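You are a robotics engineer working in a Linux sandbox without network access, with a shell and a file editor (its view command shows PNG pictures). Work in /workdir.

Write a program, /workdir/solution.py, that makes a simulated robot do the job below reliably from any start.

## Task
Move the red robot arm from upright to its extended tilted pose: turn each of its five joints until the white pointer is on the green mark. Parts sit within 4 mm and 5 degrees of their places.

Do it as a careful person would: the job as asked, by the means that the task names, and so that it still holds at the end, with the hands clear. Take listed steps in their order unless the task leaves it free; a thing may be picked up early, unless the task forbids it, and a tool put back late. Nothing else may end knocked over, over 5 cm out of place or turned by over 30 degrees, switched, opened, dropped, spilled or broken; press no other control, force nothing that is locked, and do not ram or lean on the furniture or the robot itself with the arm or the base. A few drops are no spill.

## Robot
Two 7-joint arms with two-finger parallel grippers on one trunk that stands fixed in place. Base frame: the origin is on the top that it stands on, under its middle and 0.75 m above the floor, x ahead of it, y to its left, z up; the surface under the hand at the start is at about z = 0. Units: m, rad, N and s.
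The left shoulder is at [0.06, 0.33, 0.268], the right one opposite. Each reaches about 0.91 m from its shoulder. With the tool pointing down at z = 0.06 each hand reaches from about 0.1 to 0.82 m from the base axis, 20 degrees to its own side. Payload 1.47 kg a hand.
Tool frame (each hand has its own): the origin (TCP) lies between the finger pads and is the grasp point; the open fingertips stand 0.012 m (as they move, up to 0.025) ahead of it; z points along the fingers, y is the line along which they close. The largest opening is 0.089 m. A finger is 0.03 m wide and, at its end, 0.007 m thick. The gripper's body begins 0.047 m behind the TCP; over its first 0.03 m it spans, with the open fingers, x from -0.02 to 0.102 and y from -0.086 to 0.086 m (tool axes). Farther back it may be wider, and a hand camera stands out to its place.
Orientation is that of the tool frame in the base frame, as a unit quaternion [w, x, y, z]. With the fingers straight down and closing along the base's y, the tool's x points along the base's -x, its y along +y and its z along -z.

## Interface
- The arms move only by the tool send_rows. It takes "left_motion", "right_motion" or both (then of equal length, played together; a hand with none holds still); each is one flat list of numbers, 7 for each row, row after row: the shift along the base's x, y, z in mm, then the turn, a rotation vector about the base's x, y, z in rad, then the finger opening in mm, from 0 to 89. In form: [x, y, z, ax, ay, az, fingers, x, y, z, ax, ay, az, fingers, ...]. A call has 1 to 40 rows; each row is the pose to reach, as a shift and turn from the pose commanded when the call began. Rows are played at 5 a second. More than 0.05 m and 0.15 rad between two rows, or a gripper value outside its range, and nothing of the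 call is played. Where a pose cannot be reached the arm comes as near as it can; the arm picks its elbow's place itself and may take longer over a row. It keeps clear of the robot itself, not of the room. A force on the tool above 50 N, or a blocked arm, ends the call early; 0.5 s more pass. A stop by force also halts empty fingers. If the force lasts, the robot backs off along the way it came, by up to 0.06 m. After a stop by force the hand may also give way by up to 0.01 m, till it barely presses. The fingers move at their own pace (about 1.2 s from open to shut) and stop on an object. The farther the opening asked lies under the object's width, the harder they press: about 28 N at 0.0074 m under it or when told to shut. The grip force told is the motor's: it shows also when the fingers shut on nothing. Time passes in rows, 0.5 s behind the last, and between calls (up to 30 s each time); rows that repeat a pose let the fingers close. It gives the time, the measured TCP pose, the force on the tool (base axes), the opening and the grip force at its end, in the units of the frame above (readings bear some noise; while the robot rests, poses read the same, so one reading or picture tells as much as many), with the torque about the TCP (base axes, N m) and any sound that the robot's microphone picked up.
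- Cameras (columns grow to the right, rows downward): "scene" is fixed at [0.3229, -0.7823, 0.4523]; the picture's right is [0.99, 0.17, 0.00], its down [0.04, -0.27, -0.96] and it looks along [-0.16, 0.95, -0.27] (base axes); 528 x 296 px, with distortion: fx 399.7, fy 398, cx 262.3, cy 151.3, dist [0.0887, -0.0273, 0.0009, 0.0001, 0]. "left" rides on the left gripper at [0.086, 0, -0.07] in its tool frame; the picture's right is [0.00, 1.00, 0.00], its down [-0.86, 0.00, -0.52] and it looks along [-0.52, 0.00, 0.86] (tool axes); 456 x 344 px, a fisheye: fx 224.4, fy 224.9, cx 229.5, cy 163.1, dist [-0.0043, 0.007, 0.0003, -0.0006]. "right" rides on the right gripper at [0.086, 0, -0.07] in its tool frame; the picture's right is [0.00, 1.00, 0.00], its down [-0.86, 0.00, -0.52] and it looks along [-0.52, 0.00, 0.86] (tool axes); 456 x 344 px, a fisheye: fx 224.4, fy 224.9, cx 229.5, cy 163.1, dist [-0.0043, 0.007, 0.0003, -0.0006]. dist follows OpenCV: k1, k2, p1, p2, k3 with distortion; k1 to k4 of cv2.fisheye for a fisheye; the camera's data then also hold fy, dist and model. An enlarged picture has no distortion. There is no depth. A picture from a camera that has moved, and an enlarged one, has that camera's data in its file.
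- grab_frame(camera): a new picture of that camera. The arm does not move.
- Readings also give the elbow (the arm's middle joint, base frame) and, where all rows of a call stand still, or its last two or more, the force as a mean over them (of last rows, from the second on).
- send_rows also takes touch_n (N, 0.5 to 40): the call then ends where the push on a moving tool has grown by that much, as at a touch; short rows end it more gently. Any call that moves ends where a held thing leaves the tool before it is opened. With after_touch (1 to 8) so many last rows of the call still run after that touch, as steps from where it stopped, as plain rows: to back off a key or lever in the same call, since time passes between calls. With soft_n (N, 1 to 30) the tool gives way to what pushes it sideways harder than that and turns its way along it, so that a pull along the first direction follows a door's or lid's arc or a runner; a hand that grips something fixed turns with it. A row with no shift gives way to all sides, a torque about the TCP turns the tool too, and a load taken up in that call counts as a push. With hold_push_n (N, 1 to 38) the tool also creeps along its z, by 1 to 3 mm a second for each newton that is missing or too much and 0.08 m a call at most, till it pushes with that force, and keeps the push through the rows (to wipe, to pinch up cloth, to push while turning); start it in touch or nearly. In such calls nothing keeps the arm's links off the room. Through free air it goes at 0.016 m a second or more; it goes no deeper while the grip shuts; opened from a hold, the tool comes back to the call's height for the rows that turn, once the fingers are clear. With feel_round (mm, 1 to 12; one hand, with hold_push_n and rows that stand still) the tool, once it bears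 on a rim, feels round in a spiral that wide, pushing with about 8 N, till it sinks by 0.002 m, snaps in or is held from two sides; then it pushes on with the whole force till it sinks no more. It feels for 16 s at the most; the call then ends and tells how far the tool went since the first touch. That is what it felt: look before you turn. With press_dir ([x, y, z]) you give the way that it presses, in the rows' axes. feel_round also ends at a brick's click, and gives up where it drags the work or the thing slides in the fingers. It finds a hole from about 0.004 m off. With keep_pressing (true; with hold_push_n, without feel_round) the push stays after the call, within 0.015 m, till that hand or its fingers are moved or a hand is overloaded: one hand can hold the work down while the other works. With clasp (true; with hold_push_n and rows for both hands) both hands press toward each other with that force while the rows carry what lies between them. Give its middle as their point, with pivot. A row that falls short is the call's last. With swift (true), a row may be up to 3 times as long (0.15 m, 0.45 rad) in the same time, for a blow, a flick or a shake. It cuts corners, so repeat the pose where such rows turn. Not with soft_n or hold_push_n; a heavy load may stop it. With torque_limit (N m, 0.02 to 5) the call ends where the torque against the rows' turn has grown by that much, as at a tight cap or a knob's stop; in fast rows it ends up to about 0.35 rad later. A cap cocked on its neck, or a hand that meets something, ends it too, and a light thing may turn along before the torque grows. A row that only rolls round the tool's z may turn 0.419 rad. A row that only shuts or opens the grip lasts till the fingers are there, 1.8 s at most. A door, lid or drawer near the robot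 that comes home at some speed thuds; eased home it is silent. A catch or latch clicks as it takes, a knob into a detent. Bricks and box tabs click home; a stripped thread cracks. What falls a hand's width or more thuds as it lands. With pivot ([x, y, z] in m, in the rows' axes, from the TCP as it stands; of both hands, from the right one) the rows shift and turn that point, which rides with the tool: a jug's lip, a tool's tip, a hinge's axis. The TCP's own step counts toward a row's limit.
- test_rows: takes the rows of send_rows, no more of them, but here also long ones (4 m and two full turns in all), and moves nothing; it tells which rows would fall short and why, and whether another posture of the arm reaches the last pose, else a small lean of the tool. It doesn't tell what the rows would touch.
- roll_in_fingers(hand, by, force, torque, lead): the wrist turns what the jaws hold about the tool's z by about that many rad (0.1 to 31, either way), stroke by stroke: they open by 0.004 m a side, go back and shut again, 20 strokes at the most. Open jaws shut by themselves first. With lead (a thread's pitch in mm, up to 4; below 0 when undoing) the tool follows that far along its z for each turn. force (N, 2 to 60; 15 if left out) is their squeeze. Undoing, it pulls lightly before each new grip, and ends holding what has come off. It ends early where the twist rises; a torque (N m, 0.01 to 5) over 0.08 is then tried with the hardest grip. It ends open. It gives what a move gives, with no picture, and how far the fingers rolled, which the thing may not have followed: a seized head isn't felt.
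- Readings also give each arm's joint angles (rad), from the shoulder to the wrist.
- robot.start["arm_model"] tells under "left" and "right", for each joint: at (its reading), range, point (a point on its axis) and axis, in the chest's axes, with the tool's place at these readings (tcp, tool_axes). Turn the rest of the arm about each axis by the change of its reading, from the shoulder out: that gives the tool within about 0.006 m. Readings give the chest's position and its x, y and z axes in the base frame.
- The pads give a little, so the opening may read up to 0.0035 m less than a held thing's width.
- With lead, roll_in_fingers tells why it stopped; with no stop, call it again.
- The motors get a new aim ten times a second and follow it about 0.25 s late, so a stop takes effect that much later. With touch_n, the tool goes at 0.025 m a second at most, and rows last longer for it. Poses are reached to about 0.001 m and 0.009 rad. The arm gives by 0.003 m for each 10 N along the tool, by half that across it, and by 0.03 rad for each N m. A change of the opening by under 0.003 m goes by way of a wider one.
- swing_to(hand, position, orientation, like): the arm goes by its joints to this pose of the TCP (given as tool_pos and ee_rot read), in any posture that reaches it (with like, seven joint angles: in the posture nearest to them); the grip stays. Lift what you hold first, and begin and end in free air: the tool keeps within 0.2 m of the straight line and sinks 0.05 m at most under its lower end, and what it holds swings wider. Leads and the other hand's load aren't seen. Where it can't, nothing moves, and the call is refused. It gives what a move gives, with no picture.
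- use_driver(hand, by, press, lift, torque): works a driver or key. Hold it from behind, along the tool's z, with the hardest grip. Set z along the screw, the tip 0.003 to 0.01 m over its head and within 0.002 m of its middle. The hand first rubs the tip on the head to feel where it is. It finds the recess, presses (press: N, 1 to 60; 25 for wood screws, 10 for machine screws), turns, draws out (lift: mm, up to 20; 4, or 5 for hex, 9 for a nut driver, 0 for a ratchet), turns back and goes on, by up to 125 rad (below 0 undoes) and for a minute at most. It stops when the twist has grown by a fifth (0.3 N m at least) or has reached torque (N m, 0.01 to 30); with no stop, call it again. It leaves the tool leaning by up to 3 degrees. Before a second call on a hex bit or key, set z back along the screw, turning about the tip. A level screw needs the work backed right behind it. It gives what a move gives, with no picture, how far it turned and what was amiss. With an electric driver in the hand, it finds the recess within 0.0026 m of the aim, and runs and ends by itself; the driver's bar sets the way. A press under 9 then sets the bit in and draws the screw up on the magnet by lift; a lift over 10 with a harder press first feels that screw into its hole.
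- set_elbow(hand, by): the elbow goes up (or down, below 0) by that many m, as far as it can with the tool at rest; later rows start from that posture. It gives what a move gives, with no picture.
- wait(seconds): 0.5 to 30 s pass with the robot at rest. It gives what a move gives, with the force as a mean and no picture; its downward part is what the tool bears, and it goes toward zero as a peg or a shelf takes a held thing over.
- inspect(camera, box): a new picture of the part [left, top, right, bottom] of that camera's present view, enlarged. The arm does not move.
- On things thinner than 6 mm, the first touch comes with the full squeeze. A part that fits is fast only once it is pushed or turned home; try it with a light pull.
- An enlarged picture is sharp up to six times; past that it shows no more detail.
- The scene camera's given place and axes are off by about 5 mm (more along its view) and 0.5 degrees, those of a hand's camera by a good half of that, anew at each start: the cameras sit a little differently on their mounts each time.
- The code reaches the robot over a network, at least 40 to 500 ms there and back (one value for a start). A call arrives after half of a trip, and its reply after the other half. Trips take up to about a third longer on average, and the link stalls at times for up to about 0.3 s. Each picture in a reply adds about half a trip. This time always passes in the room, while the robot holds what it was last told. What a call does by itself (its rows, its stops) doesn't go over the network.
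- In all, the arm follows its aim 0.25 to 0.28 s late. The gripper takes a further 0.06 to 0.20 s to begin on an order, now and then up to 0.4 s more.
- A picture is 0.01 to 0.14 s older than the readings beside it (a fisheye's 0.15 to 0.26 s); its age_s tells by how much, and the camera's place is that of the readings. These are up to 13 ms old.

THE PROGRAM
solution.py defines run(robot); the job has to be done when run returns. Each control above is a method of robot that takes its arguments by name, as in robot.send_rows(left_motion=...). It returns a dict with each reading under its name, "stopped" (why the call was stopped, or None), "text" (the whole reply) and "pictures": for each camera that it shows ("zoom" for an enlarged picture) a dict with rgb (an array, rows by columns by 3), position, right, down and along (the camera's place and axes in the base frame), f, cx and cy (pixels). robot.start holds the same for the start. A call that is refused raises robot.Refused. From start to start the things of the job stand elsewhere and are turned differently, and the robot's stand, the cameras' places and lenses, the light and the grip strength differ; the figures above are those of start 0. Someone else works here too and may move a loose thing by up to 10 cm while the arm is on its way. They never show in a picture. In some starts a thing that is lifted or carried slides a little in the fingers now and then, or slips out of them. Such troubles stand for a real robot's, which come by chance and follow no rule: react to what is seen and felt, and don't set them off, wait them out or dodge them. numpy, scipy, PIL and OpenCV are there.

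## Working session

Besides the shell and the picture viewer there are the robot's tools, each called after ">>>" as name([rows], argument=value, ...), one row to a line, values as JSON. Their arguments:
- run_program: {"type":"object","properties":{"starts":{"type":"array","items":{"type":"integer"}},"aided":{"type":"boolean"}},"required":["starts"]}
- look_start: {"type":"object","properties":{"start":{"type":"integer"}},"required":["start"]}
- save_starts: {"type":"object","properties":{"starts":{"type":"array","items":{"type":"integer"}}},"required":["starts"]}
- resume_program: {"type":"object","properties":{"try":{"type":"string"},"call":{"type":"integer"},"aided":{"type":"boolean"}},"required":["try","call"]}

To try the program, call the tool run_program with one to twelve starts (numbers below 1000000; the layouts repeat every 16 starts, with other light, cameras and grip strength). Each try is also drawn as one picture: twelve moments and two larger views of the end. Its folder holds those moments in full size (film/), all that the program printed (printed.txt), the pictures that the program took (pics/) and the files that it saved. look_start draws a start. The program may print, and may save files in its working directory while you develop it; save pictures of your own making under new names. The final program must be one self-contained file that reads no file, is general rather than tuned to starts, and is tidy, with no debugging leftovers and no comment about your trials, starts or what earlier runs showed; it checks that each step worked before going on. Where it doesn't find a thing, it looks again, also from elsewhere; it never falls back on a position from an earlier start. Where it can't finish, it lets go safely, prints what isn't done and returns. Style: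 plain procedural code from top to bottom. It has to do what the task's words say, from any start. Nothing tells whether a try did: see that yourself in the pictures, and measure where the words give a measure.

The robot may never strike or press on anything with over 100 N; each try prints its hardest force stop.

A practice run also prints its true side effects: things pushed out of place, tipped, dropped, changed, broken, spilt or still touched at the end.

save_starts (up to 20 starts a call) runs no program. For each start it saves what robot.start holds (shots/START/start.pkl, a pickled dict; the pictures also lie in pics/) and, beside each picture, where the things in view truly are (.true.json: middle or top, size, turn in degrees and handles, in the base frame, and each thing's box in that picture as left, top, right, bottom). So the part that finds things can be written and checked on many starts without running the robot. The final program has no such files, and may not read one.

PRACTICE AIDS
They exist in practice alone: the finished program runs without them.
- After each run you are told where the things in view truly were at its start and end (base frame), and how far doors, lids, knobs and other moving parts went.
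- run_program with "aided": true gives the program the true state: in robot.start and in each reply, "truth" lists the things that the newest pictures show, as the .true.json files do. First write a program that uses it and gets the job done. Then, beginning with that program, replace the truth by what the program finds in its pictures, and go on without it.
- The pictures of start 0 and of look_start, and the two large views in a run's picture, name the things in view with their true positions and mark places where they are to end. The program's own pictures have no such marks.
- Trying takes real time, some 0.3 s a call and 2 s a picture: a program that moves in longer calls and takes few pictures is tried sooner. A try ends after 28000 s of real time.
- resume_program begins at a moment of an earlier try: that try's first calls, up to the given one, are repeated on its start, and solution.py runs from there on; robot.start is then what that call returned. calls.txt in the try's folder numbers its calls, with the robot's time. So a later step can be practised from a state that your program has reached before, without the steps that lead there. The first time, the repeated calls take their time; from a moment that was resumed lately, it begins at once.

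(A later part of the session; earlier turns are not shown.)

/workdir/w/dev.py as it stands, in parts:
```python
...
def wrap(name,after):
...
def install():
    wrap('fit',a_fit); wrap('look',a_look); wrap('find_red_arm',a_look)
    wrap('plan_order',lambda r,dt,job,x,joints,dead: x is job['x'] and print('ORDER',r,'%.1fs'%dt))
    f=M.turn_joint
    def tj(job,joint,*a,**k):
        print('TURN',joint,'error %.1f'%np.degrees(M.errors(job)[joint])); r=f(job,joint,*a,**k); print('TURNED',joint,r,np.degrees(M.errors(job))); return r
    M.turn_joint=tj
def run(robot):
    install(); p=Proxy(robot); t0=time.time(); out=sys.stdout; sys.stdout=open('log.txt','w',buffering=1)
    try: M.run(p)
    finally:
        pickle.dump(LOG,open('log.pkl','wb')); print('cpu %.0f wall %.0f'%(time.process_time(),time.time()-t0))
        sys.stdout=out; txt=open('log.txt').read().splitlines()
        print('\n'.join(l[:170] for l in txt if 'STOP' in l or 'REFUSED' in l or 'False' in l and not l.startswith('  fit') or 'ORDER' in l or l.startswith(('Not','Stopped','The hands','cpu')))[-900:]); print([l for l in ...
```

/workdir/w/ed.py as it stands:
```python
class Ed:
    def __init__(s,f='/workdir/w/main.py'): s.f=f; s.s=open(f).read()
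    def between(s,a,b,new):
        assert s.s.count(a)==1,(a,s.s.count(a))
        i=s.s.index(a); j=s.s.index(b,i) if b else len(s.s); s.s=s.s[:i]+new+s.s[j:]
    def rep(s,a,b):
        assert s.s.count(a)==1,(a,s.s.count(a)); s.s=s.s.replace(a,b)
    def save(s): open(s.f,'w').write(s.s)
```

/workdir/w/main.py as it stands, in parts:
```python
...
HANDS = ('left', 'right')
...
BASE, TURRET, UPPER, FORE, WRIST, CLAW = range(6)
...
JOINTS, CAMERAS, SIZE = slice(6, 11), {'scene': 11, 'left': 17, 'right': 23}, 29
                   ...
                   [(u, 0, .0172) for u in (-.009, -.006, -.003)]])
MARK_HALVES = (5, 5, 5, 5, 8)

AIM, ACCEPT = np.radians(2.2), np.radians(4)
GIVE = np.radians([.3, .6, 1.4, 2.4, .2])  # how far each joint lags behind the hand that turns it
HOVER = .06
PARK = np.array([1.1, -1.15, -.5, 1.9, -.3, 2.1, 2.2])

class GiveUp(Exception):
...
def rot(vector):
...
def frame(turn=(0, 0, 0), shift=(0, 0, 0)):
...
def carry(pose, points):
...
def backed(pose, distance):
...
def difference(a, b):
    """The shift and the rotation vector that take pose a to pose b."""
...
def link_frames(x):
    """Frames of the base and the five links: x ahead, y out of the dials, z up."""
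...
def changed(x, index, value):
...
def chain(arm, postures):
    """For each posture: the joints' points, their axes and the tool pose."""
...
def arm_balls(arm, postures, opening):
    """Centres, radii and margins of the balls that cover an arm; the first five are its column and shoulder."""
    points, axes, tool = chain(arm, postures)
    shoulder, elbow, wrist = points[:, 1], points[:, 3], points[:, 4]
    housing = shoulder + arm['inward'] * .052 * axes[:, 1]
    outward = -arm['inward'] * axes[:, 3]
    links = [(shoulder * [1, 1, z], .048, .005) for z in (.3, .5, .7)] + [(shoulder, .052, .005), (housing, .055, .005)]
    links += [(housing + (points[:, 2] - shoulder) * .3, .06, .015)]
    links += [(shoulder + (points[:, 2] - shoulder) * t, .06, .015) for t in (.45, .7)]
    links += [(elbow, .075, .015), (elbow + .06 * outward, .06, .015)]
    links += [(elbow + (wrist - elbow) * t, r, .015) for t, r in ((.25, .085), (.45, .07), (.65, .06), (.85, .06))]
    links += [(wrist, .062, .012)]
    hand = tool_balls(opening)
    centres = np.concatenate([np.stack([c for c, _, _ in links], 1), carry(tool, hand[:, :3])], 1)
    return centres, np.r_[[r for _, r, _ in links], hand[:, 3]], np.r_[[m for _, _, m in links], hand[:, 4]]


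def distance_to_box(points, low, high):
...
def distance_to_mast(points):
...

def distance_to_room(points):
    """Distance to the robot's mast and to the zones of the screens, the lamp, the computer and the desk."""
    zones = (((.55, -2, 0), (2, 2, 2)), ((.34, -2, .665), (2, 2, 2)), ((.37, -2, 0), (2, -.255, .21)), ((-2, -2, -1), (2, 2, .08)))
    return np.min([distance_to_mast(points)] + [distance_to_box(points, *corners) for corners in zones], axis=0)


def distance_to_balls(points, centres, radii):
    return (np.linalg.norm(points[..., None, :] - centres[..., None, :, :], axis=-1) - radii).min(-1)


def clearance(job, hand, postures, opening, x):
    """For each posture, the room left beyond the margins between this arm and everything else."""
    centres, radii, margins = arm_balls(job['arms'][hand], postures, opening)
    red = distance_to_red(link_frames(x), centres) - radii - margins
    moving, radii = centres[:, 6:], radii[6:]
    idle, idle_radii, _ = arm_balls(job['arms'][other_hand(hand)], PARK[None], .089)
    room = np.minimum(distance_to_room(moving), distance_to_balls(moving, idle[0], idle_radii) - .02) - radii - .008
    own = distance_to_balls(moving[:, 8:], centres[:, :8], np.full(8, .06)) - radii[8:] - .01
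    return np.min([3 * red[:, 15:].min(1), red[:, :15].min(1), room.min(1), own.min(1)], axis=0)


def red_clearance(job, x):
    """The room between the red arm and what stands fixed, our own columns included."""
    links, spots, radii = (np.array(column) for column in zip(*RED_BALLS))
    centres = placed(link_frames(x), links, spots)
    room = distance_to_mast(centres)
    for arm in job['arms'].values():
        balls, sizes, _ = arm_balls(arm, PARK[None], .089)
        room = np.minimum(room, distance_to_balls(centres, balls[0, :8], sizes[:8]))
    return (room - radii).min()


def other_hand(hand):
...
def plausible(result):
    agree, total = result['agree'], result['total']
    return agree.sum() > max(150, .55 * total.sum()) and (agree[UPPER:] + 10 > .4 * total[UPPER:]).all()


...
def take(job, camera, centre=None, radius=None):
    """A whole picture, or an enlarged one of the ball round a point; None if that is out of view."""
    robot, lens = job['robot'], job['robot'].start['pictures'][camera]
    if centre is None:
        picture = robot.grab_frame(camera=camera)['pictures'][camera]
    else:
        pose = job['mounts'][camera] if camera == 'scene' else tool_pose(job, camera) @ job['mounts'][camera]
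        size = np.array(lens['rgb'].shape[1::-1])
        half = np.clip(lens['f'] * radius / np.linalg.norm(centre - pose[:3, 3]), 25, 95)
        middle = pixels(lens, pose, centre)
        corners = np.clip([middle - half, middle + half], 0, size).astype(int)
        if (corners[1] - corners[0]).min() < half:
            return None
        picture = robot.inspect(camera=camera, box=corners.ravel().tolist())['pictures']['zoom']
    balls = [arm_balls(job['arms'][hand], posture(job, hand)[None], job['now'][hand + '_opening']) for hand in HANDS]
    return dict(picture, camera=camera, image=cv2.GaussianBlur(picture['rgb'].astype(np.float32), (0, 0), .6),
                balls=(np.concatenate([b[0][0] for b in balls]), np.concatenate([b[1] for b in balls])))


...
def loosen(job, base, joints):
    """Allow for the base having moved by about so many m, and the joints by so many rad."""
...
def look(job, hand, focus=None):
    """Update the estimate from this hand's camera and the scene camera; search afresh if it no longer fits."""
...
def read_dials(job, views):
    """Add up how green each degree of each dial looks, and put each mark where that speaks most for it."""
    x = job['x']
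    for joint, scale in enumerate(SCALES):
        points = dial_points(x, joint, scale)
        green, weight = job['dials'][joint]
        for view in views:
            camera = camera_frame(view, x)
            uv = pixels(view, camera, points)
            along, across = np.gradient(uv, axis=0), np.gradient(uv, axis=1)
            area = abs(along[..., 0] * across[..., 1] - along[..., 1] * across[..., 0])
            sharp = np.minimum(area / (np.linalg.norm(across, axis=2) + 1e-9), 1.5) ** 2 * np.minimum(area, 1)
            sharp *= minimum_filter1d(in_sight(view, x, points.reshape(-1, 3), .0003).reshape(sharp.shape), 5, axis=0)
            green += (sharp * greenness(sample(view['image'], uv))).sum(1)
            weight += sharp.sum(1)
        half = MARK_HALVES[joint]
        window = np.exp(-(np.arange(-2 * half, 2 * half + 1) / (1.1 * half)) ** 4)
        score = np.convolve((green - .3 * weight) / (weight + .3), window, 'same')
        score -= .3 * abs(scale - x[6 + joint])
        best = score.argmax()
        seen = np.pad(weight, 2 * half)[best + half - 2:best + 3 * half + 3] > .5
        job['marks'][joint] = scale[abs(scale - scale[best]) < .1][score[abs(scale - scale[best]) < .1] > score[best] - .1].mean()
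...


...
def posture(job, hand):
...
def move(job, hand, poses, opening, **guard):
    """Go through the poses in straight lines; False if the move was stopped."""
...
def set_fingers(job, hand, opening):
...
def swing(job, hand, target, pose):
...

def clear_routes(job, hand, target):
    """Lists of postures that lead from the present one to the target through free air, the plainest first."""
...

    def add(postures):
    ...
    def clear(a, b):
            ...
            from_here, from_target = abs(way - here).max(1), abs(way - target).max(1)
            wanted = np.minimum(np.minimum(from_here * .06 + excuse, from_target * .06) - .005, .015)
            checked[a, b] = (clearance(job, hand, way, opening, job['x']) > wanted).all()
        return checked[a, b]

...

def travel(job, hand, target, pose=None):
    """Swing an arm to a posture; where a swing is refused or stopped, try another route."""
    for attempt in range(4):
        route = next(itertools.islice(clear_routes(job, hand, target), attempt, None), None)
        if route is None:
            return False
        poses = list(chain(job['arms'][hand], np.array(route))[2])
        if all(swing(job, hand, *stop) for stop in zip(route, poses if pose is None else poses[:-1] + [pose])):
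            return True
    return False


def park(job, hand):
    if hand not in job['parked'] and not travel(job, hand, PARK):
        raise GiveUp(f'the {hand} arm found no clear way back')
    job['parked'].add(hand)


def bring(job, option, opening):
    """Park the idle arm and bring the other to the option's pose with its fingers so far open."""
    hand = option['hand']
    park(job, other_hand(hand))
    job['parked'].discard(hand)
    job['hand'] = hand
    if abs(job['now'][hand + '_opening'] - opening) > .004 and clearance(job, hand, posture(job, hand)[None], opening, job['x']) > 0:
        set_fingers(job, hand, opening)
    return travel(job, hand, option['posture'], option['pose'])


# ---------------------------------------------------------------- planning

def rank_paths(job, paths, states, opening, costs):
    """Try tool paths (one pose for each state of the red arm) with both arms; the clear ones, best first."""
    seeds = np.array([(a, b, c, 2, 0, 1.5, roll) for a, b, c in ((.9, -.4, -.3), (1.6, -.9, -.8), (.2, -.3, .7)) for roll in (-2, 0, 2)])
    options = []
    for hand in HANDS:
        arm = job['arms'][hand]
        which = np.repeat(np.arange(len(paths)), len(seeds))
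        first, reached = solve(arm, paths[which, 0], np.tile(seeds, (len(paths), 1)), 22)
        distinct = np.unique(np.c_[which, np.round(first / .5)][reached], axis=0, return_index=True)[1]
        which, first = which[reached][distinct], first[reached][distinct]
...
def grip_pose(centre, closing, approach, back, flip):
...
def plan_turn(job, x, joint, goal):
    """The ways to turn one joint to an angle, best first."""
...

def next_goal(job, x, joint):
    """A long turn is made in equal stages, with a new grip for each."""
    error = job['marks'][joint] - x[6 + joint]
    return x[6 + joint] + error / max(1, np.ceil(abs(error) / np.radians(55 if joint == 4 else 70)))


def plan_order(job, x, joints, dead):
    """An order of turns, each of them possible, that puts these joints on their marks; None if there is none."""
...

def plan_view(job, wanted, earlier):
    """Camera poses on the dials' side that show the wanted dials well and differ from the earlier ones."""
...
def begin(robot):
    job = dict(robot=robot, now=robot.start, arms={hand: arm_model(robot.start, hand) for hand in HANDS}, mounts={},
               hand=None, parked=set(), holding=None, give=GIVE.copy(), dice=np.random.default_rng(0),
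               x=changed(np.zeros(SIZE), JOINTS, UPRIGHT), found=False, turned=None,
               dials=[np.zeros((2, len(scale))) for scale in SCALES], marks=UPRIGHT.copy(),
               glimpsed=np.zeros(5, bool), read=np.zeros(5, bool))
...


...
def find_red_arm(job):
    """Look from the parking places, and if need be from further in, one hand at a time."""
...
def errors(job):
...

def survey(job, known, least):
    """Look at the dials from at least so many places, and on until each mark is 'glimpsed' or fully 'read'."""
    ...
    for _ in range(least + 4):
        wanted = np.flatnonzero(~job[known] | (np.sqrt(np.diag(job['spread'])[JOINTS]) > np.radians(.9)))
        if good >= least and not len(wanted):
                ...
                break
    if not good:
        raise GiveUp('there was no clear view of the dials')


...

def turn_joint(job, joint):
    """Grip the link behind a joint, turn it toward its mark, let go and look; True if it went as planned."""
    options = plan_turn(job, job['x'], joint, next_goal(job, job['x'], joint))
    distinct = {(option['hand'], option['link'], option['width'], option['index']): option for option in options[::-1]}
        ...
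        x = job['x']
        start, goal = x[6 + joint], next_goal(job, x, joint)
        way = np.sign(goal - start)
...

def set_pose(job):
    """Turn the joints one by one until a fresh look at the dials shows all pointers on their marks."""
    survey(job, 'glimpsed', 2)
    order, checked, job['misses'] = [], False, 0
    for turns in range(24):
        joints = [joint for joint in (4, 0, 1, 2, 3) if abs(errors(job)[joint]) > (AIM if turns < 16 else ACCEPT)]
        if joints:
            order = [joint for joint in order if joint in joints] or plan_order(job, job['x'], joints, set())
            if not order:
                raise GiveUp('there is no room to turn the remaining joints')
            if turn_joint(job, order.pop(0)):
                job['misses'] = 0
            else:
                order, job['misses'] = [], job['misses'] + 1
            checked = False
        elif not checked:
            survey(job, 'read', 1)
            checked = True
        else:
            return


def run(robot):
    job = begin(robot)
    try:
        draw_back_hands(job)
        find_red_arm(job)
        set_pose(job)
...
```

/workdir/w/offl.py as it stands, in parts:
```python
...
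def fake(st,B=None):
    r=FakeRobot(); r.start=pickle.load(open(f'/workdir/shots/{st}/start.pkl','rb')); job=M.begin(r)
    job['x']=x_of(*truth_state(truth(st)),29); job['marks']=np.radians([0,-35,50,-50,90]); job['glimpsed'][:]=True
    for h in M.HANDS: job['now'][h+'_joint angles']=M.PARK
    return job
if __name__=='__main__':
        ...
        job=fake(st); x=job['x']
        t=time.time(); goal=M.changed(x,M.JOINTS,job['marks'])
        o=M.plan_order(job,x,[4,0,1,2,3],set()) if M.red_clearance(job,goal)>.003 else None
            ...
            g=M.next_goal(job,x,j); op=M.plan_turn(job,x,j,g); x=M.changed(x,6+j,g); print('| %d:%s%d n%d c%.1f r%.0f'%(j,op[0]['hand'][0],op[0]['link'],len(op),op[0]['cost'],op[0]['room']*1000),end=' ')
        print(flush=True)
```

View /workdir/w/o.png

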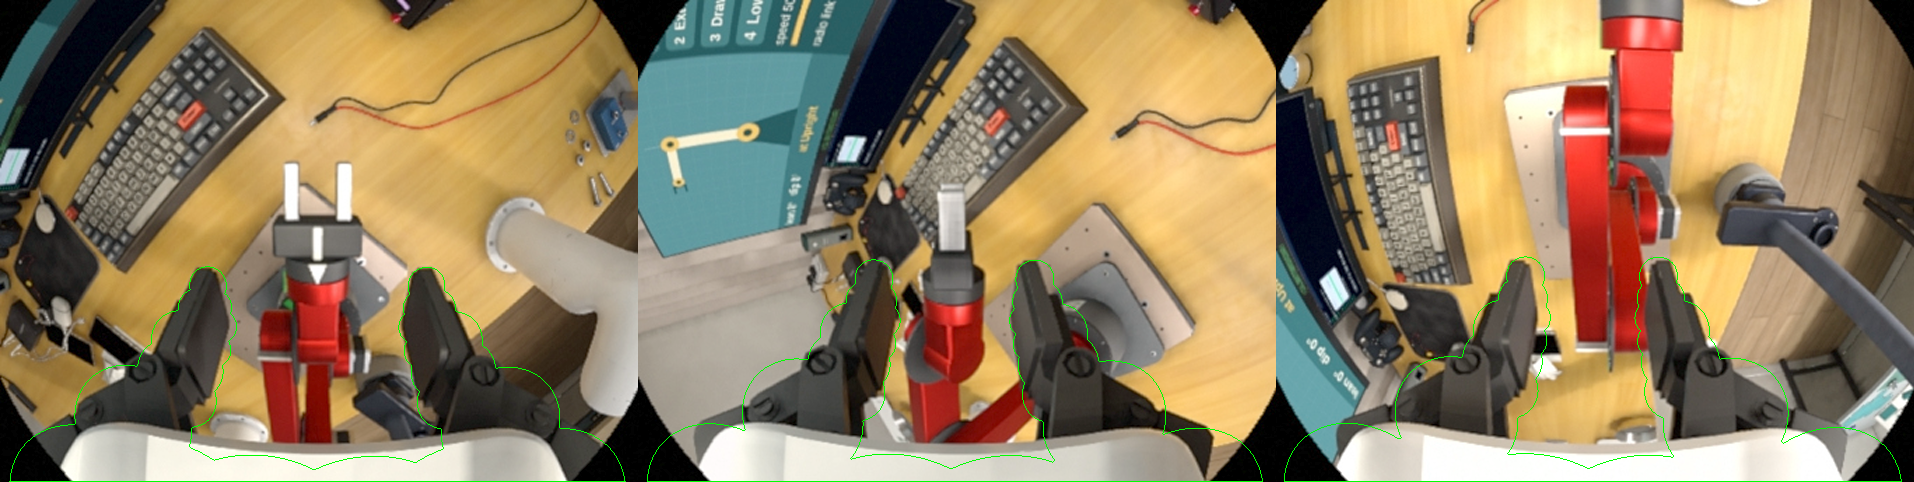

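```bash
cd /workdir/w; cp main.py main_v2.py; cat > e1.py <<'E'
from ed import Ed
e=Ed()
e.rep("MARK_HALVES = (5, 5, 5, 5, 8)","MARK_HALVES = (6, 6, 6, 6, 8)")
e.rep("""AIM, ACCEPT = np.radians(2.2), np.radians(4)
GIVE = np.radians([.3, .6, 1.4, 2.4, .2])  # how far each joint lags behind the hand that turns it
HOVER = .06
""","""AIM, ACCEPT = np.radians(2.2), np.radians(3.5)
GIVE = np.radians([.4, .6, 2, 1.8, .2])  # how far each joint lags behind the hand that turns it
HOVER = .06
ROOM = .012  # the least gap between the finished pose and our own mast and columns
""")
e.rep("""    links = [(shoulder * [1, 1, z], .048, .005) for z in (.3, .5, .7)] + [(shoulder, .052, .005), (housing, .055, .005)]
""","""    links = [(shoulder * [1, 1, z], .052, .005) for z in (.4, .68)] + [(shoulder, .052, .005), (housing, .055, .005)]
    links += [((shoulder + housing) / 2 - [0, 0, .02], .064, .005)]
""")
e.between("def distance_to_room(points):","def distance_to_balls",'''def distance_to_room(points, x):
    """Distance to our mast, to the zones of screens, lamp, computer and keyboard, and to what may lie on the desk."""
    zones = (((.55, -2, 0), (2, 2, 2)), ((.34, -2, .665), (2, 2, 2)),
             ((.37, -2, 0), (2, -.255, .21)), ((.37, -2, 0), (2, 2, .08)))
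    desk = points[..., 2] - .08 * (np.linalg.norm(points[..., :2] - x[:2], axis=-1) > .2)
    return np.min([desk, distance_to_mast(points)] + [distance_to_box(points, *zone) for zone in zones], axis=0)


''')
e.rep("""    idle, idle_radii, _ = arm_balls(job['arms'][other_hand(hand)], PARK[None], .089)
    room = np.minimum(distance_to_room(moving), distance_to_balls(moving, idle[0], idle_radii) - .02) - radii - .008
""","""    idle = distance_to_balls(moving, *parked_balls(job, other_hand(hand))) - .02
    room = np.minimum(distance_to_room(moving, x), idle) - radii - .008
""")
e.rep('''def clearance(job, hand, postures, opening, x):''','''def parked_balls(job, hand):
    centres, radii, _ = arm_balls(job['arms'][hand], job['parked'].get(hand, PARK)[None], .089)
    return centres[0], radii


def clearance(job, hand, postures, opening, x):''')
e.rep("""    room = distance_to_mast(centres)
    for arm in job['arms'].values():
        balls, sizes, _ = arm_balls(arm, PARK[None], .089)
        room = np.minimum(room, distance_to_balls(centres, balls[0, :8], sizes[:8]))
    return (room - radii).min()
""","""    rooms = [distance_to_mast(centres)] + [distance_to_balls(centres, *parked_balls(job, hand)) for hand in HANDS]
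    return (np.min(rooms, axis=0) - radii).min()


def goal_room(job, x):
    return red_clearance(job, changed(x, JOINTS, job['marks']))
""")
e.rep("(agree[UPPER:] + 10 > .4 * total[UPPER:]).all()","(agree[UPPER:] + 10 > .33 * total[UPPER:]).all()")
e.rep("np.concatenate([b[1] for b in balls])))","np.concatenate([b[1] for b in balls]) + .004))")
e.rep("score -= .3 * abs(scale - x[6 + joint])","score -= (.3 if job['glimpsed'][joint] else 1.5) * abs(scale - x[6 + joint])")
e.rep("def clear_routes(job, hand, target):","def clear_routes(job, hand, target, leeway):")
e.rep("- .005, .015)\n","- .005, .015) - leeway\n")
e.between("def travel(job","# ---------------------------------------------------------------- planning",'''def travel(job, hand, target, pose=None):
    """Swing an arm to a posture; where there is no route, or a swing is refused or stopped, try another."""
    failures = 0
    for leeway in (0, 0, .005, .01, .015):
        route = next(itertools.islice(clear_routes(job, hand, target, leeway), failures, None), None)
        if route:
            poses = list(chain(job['arms'][hand], np.array(route))[2])
            if all(swing(job, hand, *stop) for stop in zip(route, poses if pose is None else poses[:-1] + [pose])):
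                return True
            failures += 1
    return False


def park(job, hand):
    """Take an arm out of the way; if no swing is clear, first feel a way up and toward its own shoulder."""
    for _ in range(3):
        if hand in job['parked']:
            return
        if travel(job, hand, PARK):
            if abs(posture(job, hand) - PARK).max() > .3:
                travel(job, hand, PARK)
            job['parked'][hand] = posture(job, hand)
        else:
            place = job['aim'][hand][:3, 3]
            higher = (min(place[0], max(place[0] - .04, .26)), place[1], min(place[2] + .07, .45))
            move(job, hand, [changed(job['aim'][hand], (slice(3), 3), higher)], job['now'][hand + '_opening'], touch_n=6)
    if hand not in job['parked']:
        raise GiveUp(f'the {hand} arm found no clear way back')


def bring(job, option, opening):
    """Park the idle arm and bring the other to the option's pose with its fingers so far open."""
    hand = option['hand']
    park(job, other_hand(hand))
    job['parked'].pop(hand, None)
    job['hand'] = hand

    def set_if_free(room):
        if abs(job['now'][hand + '_opening'] - opening) > .004:
            if clearance(job, hand, posture(job, hand)[None], opening, job['x']) > room:
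                set_fingers(job, hand, opening)

    set_if_free(.008)
    arrived = travel(job, hand, option['posture'], option['pose'])
    set_if_free(0 if arrived else 1)
    return arrived


''')
e.rep('''def next_goal(job, x, joint):
    """A long turn is made in equal stages, with a new grip for each."""
    error = job['marks'][joint] - x[6 + joint]
''','''def next_goal(job, x, joint, aside=0):
    """A long turn is made in equal stages, with a new grip for each."""
    error = job['marks'][joint] + aside - x[6 + joint]
''')
e.rep('''def plan_view(job, wanted, earlier):''','''def plan_steps(job, aim):
    """The turns (joint, angle beside its mark) that finish the job; one joint may have to go out of the way first."""
    x = job['x']
    for limit in (aim, ACCEPT):
        order = plan_order(job, x, joints_off(job, limit), set())
        if order is not None:
            return [(joint, 0) for joint in order]
    for joint, aside in ((0, .5), (0, -.5), (1, .45), (2, -.6)):
        goal = next_goal(job, x, joint, aside)
        if plan_turn(job, x, joint, goal):
            rest = [k for k in joints_off(job, aim) if k != joint] + [joint]
            order = plan_order(job, changed(x, 6 + joint, goal), rest, set())
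            if order is not None:
                return [(joint, aside)] + [(k, 0) for k in order]
    raise GiveUp('there is no room to turn the remaining joints')


def pushed(x, spot, inward, distance):
    """Where the base goes when its rim is pushed at a spot: it slides, and turns about its middle."""
    lever = np.cross(spot, inward)[2] / .08
    slide = distance / (1 + lever ** 2)
    x = changed(x, slice(0, 3), x[:3] + link_frames(x)[BASE, :3, :3] @ inward * slide)
    return changed(x, 5, x[5] + slide * lever / .08)


def rim_pose(x, spot, inward, gap):
    """The shut fingers upright beside a spot on the base's rim, their tips just above its lower edge."""
    place = carry(link_frames(x)[BASE], spot[None])[0]
    way = rot((0, 0, x[5])) @ inward
    return grip_pose(place - way * (.015 + gap), np.cross(way, (0, 0, -1)), np.array((0, 0, -1)), .027, 1)


def plan_push(job):
    """Small pushes on the base's rim that give the finished pose more room, best first."""
    x, pushes = job['x'], []
    for inward, offset in itertools.product(np.r_[np.eye(3)[:2], -np.eye(3)[:2]], (-.05, -.03, 0, .03, .05)):
        spot = offset * np.cross((0, 0, 1), inward) - inward * (.085, .075, 0)
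        merit, distance = max((min(goal_room(job, pushed(x, spot, inward, d)), ROOM + .01) - .2 * d, d)
                              for d in np.arange(.006, .027, .004))
        pushes.append((merit, spot, inward, distance))
    for _, spot, inward, distance in sorted(pushes, key=lambda push: -push[0]):
        after = pushed(x, spot, inward, distance)
        shift, turn = job['pushed'][:2] + after[:2] - x[:2], job['pushed'][5] + after[5] - x[5]
        if (goal_room(job, after) > goal_room(job, x) + .003 and np.linalg.norm(shift) < .036 and abs(turn) < .33
                and red_clearance(job, after) > min(.006, red_clearance(job, x))):
            first, last = rim_pose(x, spot, inward, .008), rim_pose(after, spot, inward, .008)
            path = [backed(first, .1), backed(first, .05), first, last, backed(last, .05), backed(last, .1)]
            for option in rank_paths(job, np.array([path]), [x] * 3 + [after] * 3, 0, [0])[:1]:
                yield dict(option, spot=spot, inward=inward, distance=distance)


def plan_view(job, wanted, earlier):''')
e.rep("hand=None, parked=set(), holding=None, give=GIVE.copy(), dice=np.random.default_rng(0),","hand=None, parked={}, holding=None, give=GIVE.copy(), dice=np.random.default_rng(0), misses=0,")
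e.rep("found=False, turned=None,\n","found=False, turned=None, pushed=np.zeros(SIZE),\n")
e.rep("        job['parked'].add(hand)\n","        job['parked'][hand] = posture(job, hand)\n")
e.rep('''def survey(job, known, least):''','''def joints_off(job, limit):
    return [joint for joint in (4, 0, 3, 1, 2) if abs(errors(job)[joint]) > limit]


def survey(job, known, least):''')
e.rep("> np.radians(.9)))","> np.radians(1.3)))")
e.rep("    if not good:\n        raise","    if least and not good:\n        raise")
e.rep('''def turn_joint(job, joint):''','''def push_base(job, option):
    """Slide the base a little with the shut fingers, lift them and look."""
    hand, spot, inward = option['hand'], option['spot'], option['inward']
    if not (bring(job, option, 0) and look(job, hand, job['x'][:3])):
        return find_red_arm(job)
    x = job['x']
    beside, end = rim_pose(x, spot, inward, .008), rim_pose(x, spot, inward, -option['distance'])
    if np.linalg.norm(backed(beside, .1)[:3, 3] - option['pose'][:3, 3]) > .012:
        return
    if move(job, hand, [backed(beside, .1), beside], 0, touch_n=6):
        move(job, hand, [end], 0, touch_n=35)
        gone = np.linalg.norm(job['aim'][hand][:3, 3] - beside[:3, 3]) - .008
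        job['x'] = pushed(x, spot, inward, max(gone, 0))
        move(job, hand, [job['aim'][hand] @ frame(shift=(.008, 0, 0))], 0)
    if not move(job, hand, [backed(job['aim'][hand], .1)], 0, touch_n=12):
        raise GiveUp(f'the {hand} hand is caught beside the base')
    loosen(job, .008, .01)
    if not look(job, hand, job['x'][:3]):
        find_red_arm(job)
    job['pushed'] += job['x'] - x
    job['pushed'][5] = np.angle(np.exp(1j * job['pushed'][5]))


def make_room(job):
    """Where the finished pose would touch our own mast or columns, shift the base by as little as clears them."""
    failures = 0
    for _ in range(5):
        before = goal_room(job, job['x'])
        option = next(itertools.islice(plan_push(job), failures, None), None) if before < ROOM else None
        if option is None:
            return
        push_base(job, option)
        failures += goal_room(job, job['x']) < before + .002


def turn_joint(job, joint, aside):''')
e.rep("options = plan_turn(job, job['x'], joint, next_goal(job, job['x'], joint))","options = plan_turn(job, job['x'], joint, next_goal(job, job['x'], joint, aside))")
e.rep("start, goal = x[6 + joint], next_goal(job, x, joint)","start, goal = x[6 + joint], next_goal(job, x, joint, aside)")
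e.between("def set_pose(job):","def run(robot):",'''def set_pose(job):
    """Turn the joints one by one until a fresh look at the dials shows all pointers on their marks."""
    survey(job, 'glimpsed', 2)
    steps, checked = [], False
    for turns in range(26):
        aim = AIM if turns < 16 else ACCEPT
        steps = [(joint, aside) for joint, aside in steps if joint in joints_off(job, aim)]
        if not steps and joints_off(job, aim):
            make_room(job)
            steps = plan_steps(job, aim)
        if steps:
            joint, aside = steps.pop(0)
            done = turn_joint(job, joint, aside)
            job['misses'], checked = 0 if done else job['misses'] + 1, False
            if done and not job['read'][joint]:
                survey(job, 'read', 0)
            unfinished = joint in joints_off(job, aim) and (joint, 0) not in steps
            if not done or unfinished:
                steps = []
        elif not checked:
            survey(job, 'read', 1)
            checked = True
        else:
            return


''')
e.save()
d=Ed('/workdir/w/dev.py')
d.rep("    wrap('plan_order',lambda r,dt,job,x,joints,dead: x is job['x'] and print('ORDER',r,'%.1fs'%dt))","""    wrap('plan_steps',lambda r,dt,job,aim: print('ORDER',' '.join('%d%s'%(j,'*' if a else '') for j,a in r),'room %.0f'%(1000*M.goal_room(job,job['x']))))
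    wrap('push_base',lambda r,dt,job,o: print('PUSH',o['hand'],o['spot']*1000,o['inward'],'%.3f'%o['distance'],'total',job['pushed'][:2]*1000,'%.1f'%np.degrees(job['pushed'][5]),'room %.0f'%(1000*M.goal_room(job,job['x']))))""")
d.rep("or 'ORDER' in l or","or l.startswith(('ORDER','PUSH')) or")
d.save()
o=Ed('/workdir/w/offl.py')
o.rep("[0,-35,50,-50,90]","[0,-35,50,-55,90]")
o.rep("job['now'][h+'_joint angles']=M.PARK\n","job['now'][h+'_joint angles']=M.PARK; job['parked'][h]=M.changed(M.PARK,0,1.)\n")
o.between("        t=time.time(); goal=","        print(flush=True)","""        t=time.time(); print(st,'room %.0f'%(1000*M.goal_room(job,x)),end=' ')
        for _ in range(3):
            if M.goal_room(job,x)<M.ROOM:
                ops=list(M.plan_push(job))
                for p in ops[:4]: a=M.pushed(x,p['spot'],p['inward'],p['distance']); print('\\n   push',p['hand'],p['spot'],p['distance'],'r%.0f'%(1000*p['room']),(a-x)[:2]*1000,'%.1f'%np.degrees(a[5]-x[5]),'room %.0f'%(1000*M.goal_room(job,a)),end=' ')
                if ops: p=ops[0]; x=job['x']=M.pushed(x,p['spot'],p['inward'],p['distance'])
        try: o=[j for j,a in M.plan_steps(job,M.AIM)]
        except M.GiveUp: o=None
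        print(o,'%.1fs'%(time.time()-t),end=' ')
        for j in o or []:
            g=M.next_goal(job,x,j); op=M.plan_turn(job,x,j,g); x=M.changed(x,6+j,g); print('| %d:%s%d n%d c%.1f r%.0f'%(j,op[0]['hand'][0],op[0]['link'],len(op),op[0]['cost'],op[0]['room']*1000),end=' ')
""")
o.save()
E
python e1.py; cd ..; (python w/offl.py 4 12 15 10 1 6 14 0 > /tmp/a.txt 2>&1 & python w/offl.py 2 3 5 7 8 9 11 13 > /tmp/b.txt 2>&1; wait); cat /tmp/a.txt /tmp/b.txt
```

```text
4 room -22 
   push right [-0.085  0.05   0.   ] 0.026000000000000002 r1 [-18.429  -3.112] -8.4 room 5 
   push left [-0.085 -0.05  -0.   ] 0.026000000000000002 r7 [-18.429  -3.112] 8.4 room 1 
   push left [-0.05  -0.075  0.   ] 0.026000000000000002 r10 [  3.11  -18.436] -8.4 room -5 
   push right [-0.085  0.03   0.   ] 0.026000000000000002 r5 [-22.469  -3.794] -6.1 room -6 
   push left [-0.05  -0.075  0.   ] 0.026000000000000002 r10 [  0.395 -18.692] -8.4 room 19 
   push right [-0.085  0.05   0.   ] 0.01 r8 [-7.187 -0.152] -3.2 room 15 
   push right [-0.085  0.03   0.   ] 0.01 r6 [-8.762 -0.185] -2.4 room 12 [4, 4, 3, 0, 2, 1] 8.3s | 4:l5 n20 c-0.9 r33 | 4:l5 n10 c0.5 r16 | 3:l5 n22 c-0.4 r24 | 0:l3 n133 c-0.9 r33 | 2:r3 n138 c-0.9 r33 | 1:r2 n157 c-0.3 r26 
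12 room -12 
   push left [-0.05   0.075  0.   ] 0.026000000000000002 r9 [-17.58    6.252] 8.4 room -6 
   push left [-0.05   0.075  0.   ] 0.026000000000000002 r12 [-18.3     3.621] 8.4 room 8 
   push left [-0.05   0.075  0.   ] 0.022 r10 [-15.765   0.772] 7.1 room 22 
   push left [-0.03   0.075  0.   ] 0.026000000000000002 r9 [-22.714   1.113] 6.1 room 13 [4, 4, 0, 3, 1, 2] 7.3s | 4:r5 n62 c-1.0 r33 | 4:l5 n66 c-0.6 r21 | 0:r3 n96 c-0.9 r33 | 3:r5 n27 c0.6 r20 | 1:l2 n36 c-0.9 r30 | 2:l3 n11 c-0.1 r5 
15 room 53 [4, 4, 0, 3, 1, 2] 4.7s | 4:r5 n36 c-0.7 r26 | 4:r5 n43 c-0.2 r20 | 0:l3 n89 c-0.9 r33 | 3:l5 n20 c0.0 r11 | 1:l2 n55 c-0.9 r30 | 2:l3 n27 c-0.4 r11 
10 room 83 [4, 4, 0, 3, 1, 2] 5.8s | 4:r5 n50 c-0.8 r33 | 4:r5 n56 c-0.2 r20 | 0:l3 n105 c-0.9 r33 | 3:l5 n18 c-0.4 r24 | 1:l2 n99 c-0.9 r29 | 2:l3 n52 c-0.7 r33 
1 room 245 [4, 4, 0, 3, 1, 2] 5.8s | 4:r5 n41 c-0.7 r27 | 4:l5 n38 c-0.5 r15 | 0:l3 n118 c-0.9 r22 | 3:r5 n20 c-0.3 r15 | 1:l2 n132 c-0.6 r21 | 2:r3 n36 c-0.8 r33 
6 room 226 [4, 4, 0, 3, 1, 2] 7.1s | 4:r5 n49 c-0.7 r33 | 4:l5 n36 c-0.8 r26 | 0:l3 n117 c-1.0 r33 | 3:l5 n22 c-0.3 r16 | 1:r2 n170 c-0.9 r26 | 2:l3 n55 c-0.9 r27 
14 room 193 [4, 4, 0, 3, 1, 2] 6.7s | 4:r5 n49 c-0.7 r33 | 4:r5 n50 c-0.5 r26 | 0:l3 n129 c-0.9 r33 | 3:r5 n29 c-0.3 r16 | 1:r2 n96 c-0.9 r30 | 2:r3 n53 c-0.9 r26 
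0 room 101 [4, 4, 0, 3, 1, 2] 5.5s | 4:r5 n24 c-0.8 r33 | 4:l5 n48 c-0.6 r26 | 0:r3 n92 c-1.0 r33 | 3:r5 n12 c0.1 r16 | 1:l2 n82 c-0.9 r30 | 2:l3 n36 c-0.7 r33 
2 room 174 [4, 4, 0, 3, 1, 2] 6.7s | 4:l5 n34 c-0.2 r6 | 4:l5 n64 c-0.6 r26 | 0:l3 n99 c-0.8 r33 | 3:l5 n38 c-0.7 r26 | 1:l2 n195 c-0.9 r30 | 2:l3 n103 c-0.8 r33 
3 room 192 [4, 4, 0, 3, 1, 2] 5.9s | 4:r5 n26 c0.3 r13 | 4:l5 n79 c-0.7 r21 | 0:l3 n96 c-0.9 r33 | 3:l5 n46 c-0.7 r25 | 1:l2 n113 c-0.9 r30 | 2:l3 n65 c-0.8 r33 
5 room 148 [4, 4, 0, 3, 1, 2] 5.7s | 4:r5 n18 c-0.4 r33 | 4:l5 n51 c-0.6 r26 | 0:r3 n90 c-0.8 r32 | 3:l5 n23 c-0.4 r25 | 1:l2 n126 c-0.9 r30 | 2:l3 n60 c-0.7 r33 
7 room 118 [4, 4, 0, 3, 1, 2] 6.7s | 4:r5 n41 c-0.7 r33 | 4:l5 n65 c-0.6 r21 | 0:l3 n91 c-0.9 r33 | 3:l5 n42 c-0.7 r26 | 1:l2 n135 c-0.8 r30 | 2:l3 n75 c-0.8 r33 
8 room 170 [4, 4, 0, 3, 1, 2] 6.2s | 4:r5 n44 c-0.7 r33 | 4:l5 n64 c-0.6 r26 | 0:r3 n112 c-0.9 r33 | 3:r5 n59 c-0.4 r26 | 1:l2 n168 c-0.9 r30 | 2:l3 n87 c-0.8 r33 
9 room 178 [4, 4, 0, 3, 1, 2] 6.8s | 4:l5 n61 c-0.6 r33 | 4:l5 n73 c-0.6 r26 | 0:l3 n107 c-0.9 r33 | 3:l5 n63 c-0.8 r26 | 1:l2 n177 c-1.0 r30 | 2:r3 n91 c-0.9 r33 
11 room 184 [4, 4, 0, 3, 1, 2] 7.8s | 4:r5 n82 c-0.4 r9 | 4:l5 n82 c-0.7 r26 | 0:l3 n104 c-0.8 r33 | 3:l5 n56 c-0.8 r19 | 1:r2 n158 c-1.0 r30 | 2:r3 n83 c-0.8 r33 
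13 room 151 [4, 4, 0, 3, 1, 2] 5.6s | 4:r5 n18 c0.0 r7 | 4:l5 n46 c-0.6 r26 | 0:l3 n103 c-0.7 r21 | 3:l5 n25 c-0.5 r25 | 1:l2 n152 c-0.9 r30 | 2:l3 n68 c-0.8 r30 
```

```bash
cd /workdir; python - <<'E'
import sys; sys.path.insert(0,'w')
from offl import *
from scipy.optimize import least_squares
job=fake(12); arm=job['arms']['right']; p,a,T=M.chain(arm,M.PARK[None]); print(T[0],p[0])
for q1 in(1.4,1.6,1.8):
    f=lambda q:np.concatenate([v.ravel() for v in M.difference(M.chain(arm,np.r_[q1,q][None])[2],T)])
    r=least_squares(f,M.PARK[1:]); q=np.r_[q1,r.x]; print(q.round(2),r.cost,M.chain(arm,q[None])[0][0,3:5].round(2).tolist(),M.clearance(job,'right',q[None],.089,job['x']))
    job['parked']['right']=q; print('room',M.goal_room(job,job['x']))
job['parked']['right']=M.changed(M.PARK,0,1.); x=job['x']; x[:3]=[.1634,-.0127,.015]; x[3:6]=np.radians([.1,-3.9,-109.6]); print(M.red_clearance(job,M.changed(x,M.JOINTS,np.radians([.9,-33.3,49.2,-60.6,91.3]))))
E
```

```text
[[ 0.018 -1.    -0.007  0.25 ]
 [-0.96  -0.019  0.28  -0.384]
 [-0.28   0.001 -0.96   0.47 ]
 [ 0.     0.     0.     1.   ]] [[ 0.06  -0.33   0.268]
 [ 0.06  -0.33   0.268]
 [-0.061 -0.568  0.388]
 [-0.03  -0.563  0.43 ]
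 [ 0.191 -0.497  0.694]
 [ 0.191 -0.497  0.694]
 [ 0.251 -0.426  0.614]]
[ 1.4  -1.29 -0.45  1.87 -0.4   2.2   2.47] 1.1445979472163567e-28 [[0.04, -0.6, 0.39], [0.21, -0.51, 0.69]] [0.032]
room -0.0027201344315576984
[ 1.6  -1.37 -0.39  1.85 -0.46  2.29  2.65] 1.7937287255135103e-24 [[0.09, -0.61, 0.37], [0.22, -0.52, 0.69]] [0.032]
room 0.001776458665310697
[ 1.8  -1.44 -0.31  1.83 -0.5   2.38  2.84] 2.78930415200778e-19 [[0.14, -0.6, 0.36], [0.23, -0.52, 0.69]] [0.032]
room 0.006004655403049779
-0.0033913339097630876
```

```bash
cd /workdir/w; cat > e2.py <<'E'
from ed import Ed
e=Ed()
e.rep("PARK = np.array([1.1, -1.15, -.5, 1.9, -.3, 2.1, 2.2])","PARK = np.array([1.6, -1.37, -.39, 1.85, -.46, 2.29, 2.65])")
e.between("def rim_pose(x, spot","def plan_view(",'''def rim_pose(x, push, gap, height=0):
    """The shut fingers with a corner beside the spot on the base's rim, their tips just above its lower edge."""
    way = rot((0, 0, x[5])) @ push['inward']
    tool = grip_pose(np.zeros(3), np.cross(way, (0, 0, -1)), np.array((0, 0, -1)), 0, 1)
    tool = tool @ frame((0, 0, push['twist'])) @ frame((0, -push['lean'], 0))
    corners = carry(tool, np.array([(u, v, .025) for u in (-.015, .015) for v in (-.007, .007)]))
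    tool[:3, 3] = carry(link_frames(x)[BASE], push['spot'][None])[0] - way * ((corners @ way).max() + gap)
    tool[:2, 3] -= (corners.mean(0) - way * (corners.mean(0) @ way))[:2]
    tool[2, 3] += height - corners[:, 2].min()
    return tool


def plan_push(job):
    """Small pushes on the base's rim that give the finished pose more room, best first."""
    x, pushes = job['x'], []
    for inward, offset in itertools.product(np.r_[np.eye(3)[:2], -np.eye(3)[:2]], (-.055, -.03, 0, .03, .055)):
        spot, tried = offset * np.cross((0, 0, 1), inward) - inward * (.085, .075, 0), []
        for distance in np.arange(.006, .04, .004):
            after = pushed(x, spot, inward, distance)
            total = job['pushed'] + after - x
            if np.linalg.norm(total[:2]) < .035 and abs(total[5]) < .33 and red_clearance(job, after) > min(.006, red_clearance(job, x)):
                tried.append((min(goal_room(job, after), ROOM + .006) - .3 * distance, distance))
        if tried and max(tried)[0] > goal_room(job, x):
            pushes.append(dict(merit=max(tried)[0], spot=spot, inward=inward, distance=min(max(tried)[1], .026)))
    for push in sorted(pushes, key=lambda push: -push['merit']):
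        after = pushed(x, push['spot'], push['inward'], push['distance'])
        ways = [dict(push, twist=twist, lean=lean) for twist in (0, -.4, .4, -.8, .8) for lean in (0, .2)]
        paths = [[rim_pose(x, way, .008, h) for h in (.1, .05, 0)] + [rim_pose(after, way, .008, h) for h in (0, .05, .1)]
                 for way in ways]
        costs = [abs(way['twist']) / 2 + way['lean'] for way in ways]
        for option in rank_paths(job, np.array(paths), [x] * 3 + [after] * 3, 0, costs)[:1]:
            yield dict(option, **ways[option['index']])


''')
e.between("def push_base(job, option):","def make_room(",'''def push_base(job, push):
    """Slide the base a little with the shut fingers, lift them and look."""
    hand = push['hand']
    if not (bring(job, push, 0) and look(job, hand, job['x'][:3])):
        return find_red_arm(job)
    x, above, beside = job['x'], rim_pose(job['x'], push, .008, .1), rim_pose(job['x'], push, .008)
    if np.linalg.norm(above[:3, 3] - push['pose'][:3, 3]) > .012:
        return
    if move(job, hand, [above, beside], 0, touch_n=6):
        move(job, hand, [rim_pose(x, push, -push['distance'])], 0, touch_n=35)
        gone = job['aim'][hand][:3, 3] - beside[:3, 3]
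        job['x'] = pushed(x, push['spot'], push['inward'], max(np.linalg.norm(gone) - .008, 0))
        move(job, hand, [frame(shift=-.008 * gone / np.linalg.norm(gone)) @ job['aim'][hand]], 0)
    if not move(job, hand, [changed(job['aim'][hand], (2, 3), above[2, 3])], 0, touch_n=12):
        raise GiveUp(f'the {hand} hand is caught beside the base')
    loosen(job, .008, .01)
    if not look(job, hand, job['x'][:3]):
        find_red_arm(job)
    job['pushed'] += job['x'] - x
    job['pushed'][5] = np.angle(np.exp(1j * job['pushed'][5]))


''')
e.save()
o=Ed('/workdir/w/offl.py')
o.rep("M.changed(M.PARK,0,1.)","M.changed(M.PARK,0,1.5)")
o.rep("p['distance'],'r%.0f'","'%.3f'%p['distance'],p['twist'],p['lean'],'r%.0f'")
o.rep("p['inward'],p['distance'])\n","p['inward'],p['distance']); job['pushed']+=x-x0\n")
o.rep("ops=list(M.plan_push(job))","ops=list(M.plan_push(job)); x0=x")
o.save()
E
python e2.py; cd ..; python w/offl.py 4 12; python - <<'E'
import sys; sys.path.insert(0,'w')
from offl import *
job=fake(4); x=job['x']
for tw,le in((0,0),(0,.2),(.8,.2)):
    P=M.rim_pose(x,dict(spot=np.array([.055,.075,0]),inward=np.array([0,-1.,0]),twist=tw,lean=le),.008); L=np.linalg.inv(M.link_frames(x)[0])@P
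    print(L[:3].round(3).tolist(),(1000*M.carry(L,np.array([(u, v, .025) for u in (-.015, .015) for v in (-.007, .007)]))).round(1).tolist())
E
```

```text
4 room -22 
   push right [ 0.055 -0.075 -0.   ] 0.026 0.4 0.2 r6 [  2.937 -17.409] 8.7 room 25 
   push right [ 0.03  -0.075 -0.   ] 0.026 -0.8 0.2 r6 [  3.792 -22.477] 6.1 room 19 
   push right [-0.085  0.055  0.   ] 0.026 0 0 r0 [-17.403  -2.938] -8.7 room 6 
   push left [-0.085 -0.055 -0.   ] 0.026 0 0 r5 [-17.403  -2.938] 8.7 room 3 [4, 4, 0, 3, 2, 1] 13.1s | 4:l5 n55 c-0.8 r33 | 4:r5 n45 c-0.2 r27 | 0:l3 n111 c-0.9 r33 | 3:l5 n15 c-0.0 r12 | 2:l3 n112 c-0.9 r33 | 1:l2 n134 c0.2 r26 
12 room -0 
   push left [-0.055  0.075  0.   ] 0.026 0 0 r11 [-16.601   5.904] 8.7 room 6 
   push left [-0.055  0.075  0.   ] 0.022 0 0 r10 [-14.638   2.81 ] 7.4 room 18 [4, 4, 0, 3, 1, 2] 12.4s | 4:r5 n60 c-0.9 r33 | 4:l5 n55 c-0.6 r21 | 0:r3 n94 c-0.9 r27 | 3:r5 n23 c0.5 r26 | 1:l2 n37 c-0.9 r30 | 2:l3 n6 c0.3 r9 
[[0.0, 1.0, 0.026, 0.054], [1.0, 0.0, -0.005, 0.098], [-0.005, 0.026, -1.0, 0.025]] [[48.0, 83.0, -0.2], [62.0, 83.0, 0.1], [48.0, 113.0, -0.4], [62.0, 113.0, -0.0]]
[[0.005, 1.0, 0.026, 0.054], [0.979, 0.0, -0.204, 0.103], [-0.204, 0.026, -0.979, 0.027]] [[47.8, 83.0, 5.7], [61.8, 83.0, 6.1], [48.0, 112.4, -0.4], [62.0, 112.4, -0.0]]
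[[0.708, 0.696, -0.117, 0.058], [0.682, -0.717, -0.144, 0.102], [-0.184, 0.022, -0.983, 0.027]] [[39.4, 93.1, 5.5], [49.2, 83.0, 5.8], [60.7, 113.5, -0.1], [70.4, 103.5, 0.3]]
```

```bash
cd /workdir; python - <<'E'
import sys; sys.path.insert(0,'w')
from offl import *
for st in(4,12):
  for q in([0,0,0,0,0],[0,0,0,-55,90]):
    job=fake(st); x=job['x']; x[6:11]=np.radians(q); print(st,q,M.red_clearance(job,x))
    for p in list(M.plan_push(job))[:4]:
        a=M.pushed(x,p['spot'],p['inward'],p['distance']); print('   push',p['hand'],p['spot'],'%.3f'%p['distance'],p['twist'],p['lean'],'r%.0f'%(1000*p['room']),(a-x)[:2]*1000,'%.1f'%np.degrees(a[5]-x[5]),'room %.0f'%(1000*M.goal_room(job,a)))
E
```

```text
4 [0, 0, 0, 0, 0] 0.028769593301463038
   push right [0.055 0.075 0.   ] 0.022 -0.8 0.2 r6 [-2.485 14.731] -7.4 room 21
   push right [0.03  0.075 0.   ] 0.026 -0.8 0.2 r7 [-3.792 22.477] -6.1 room 23
   push right [-0.085  0.055  0.   ] 0.026 0 0 r0 [-17.403  -2.938] -8.7 room 6
   push left [-0.085 -0.055 -0.   ] 0.026 0 0 r5 [-17.403  -2.938] 8.7 room 3
4 [0, 0, 0, -55, 90] 0.04263887695296573
   push right [0.055 0.075 0.   ] 0.022 -0.8 0.2 r6 [-2.485 14.731] -7.4 room 21
   push right [0.03  0.075 0.   ] 0.026 -0.8 0.2 r7 [-3.792 22.477] -6.1 room 23
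   push right [-0.085  0.055  0.   ] 0.026 0 0 r0 [-17.403  -2.938] -8.7 room 6
   push left [-0.085 -0.055 -0.   ] 0.026 0 0 r5 [-17.403  -2.938] 8.7 room 3
12 [0, 0, 0, 0, 0] 0.049754108369805296
   push left [0.055 0.075 0.   ] 0.026 -0.4 0.2 r6 [-16.601   5.904] -8.7 room 22
   push right [0.03  0.075 0.   ] 0.026 0 0 r1 [-21.433   7.622] -6.1 room 17
   push left [-0.055  0.075  0.   ] 0.026 0 0 r11 [-16.601   5.904] 8.7 room 6
12 [0, 0, 0, -55, 90] 0.08723833334736031
   push left [0.055 0.075 0.   ] 0.026 -0.4 0.2 r6 [-16.601   5.904] -8.7 room 22
   push right [0.03  0.075 0.   ] 0.026 0 0 r1 [-21.433   7.622] -6.1 room 17
   push left [-0.055  0.075  0.   ] 0.026 0 0 r11 [-16.601   5.904] 8.7 room 6
```

```bash
cd /workdir/w; cat > e3.py <<'E'
from ed import Ed
e=Ed()
e.rep("""            make_room(job)
            steps = plan_steps(job, aim)
""","""            steps = make_room(job) or plan_steps(job, aim)
""")
e.rep('''    """Where the finished pose would touch our own mast or columns, shift the base by as little as clears them."""
    failures = 0
''','''    """Where the finished pose would touch our own mast or columns, shift the base by as little as clears them.

    The base's rim is easier to reach with the turret on its mark, so that turn is returned if it should come first.
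    """
    x, failures = job['x'], 0
    if goal_room(job, x) < ROOM and 0 in joints_off(job, ACCEPT) and plan_turn(job, x, 0, next_goal(job, x, 0)):
        return [(0, 0)]
''')
e.rep("""        if option is None:
            return
        push_base(job, option)
        failures += goal_room(job, job['x']) < before + .002
""","""        if option is None:
            break
        push_base(job, option)
        failures += goal_room(job, job['x']) < before + .002
    return []
""")
e.save()
E
python e3.py; python -c "import main"; cat ../solution.py
```

```text
import sys; sys.path.insert(0,'/workdir/w')
from dev import run
```

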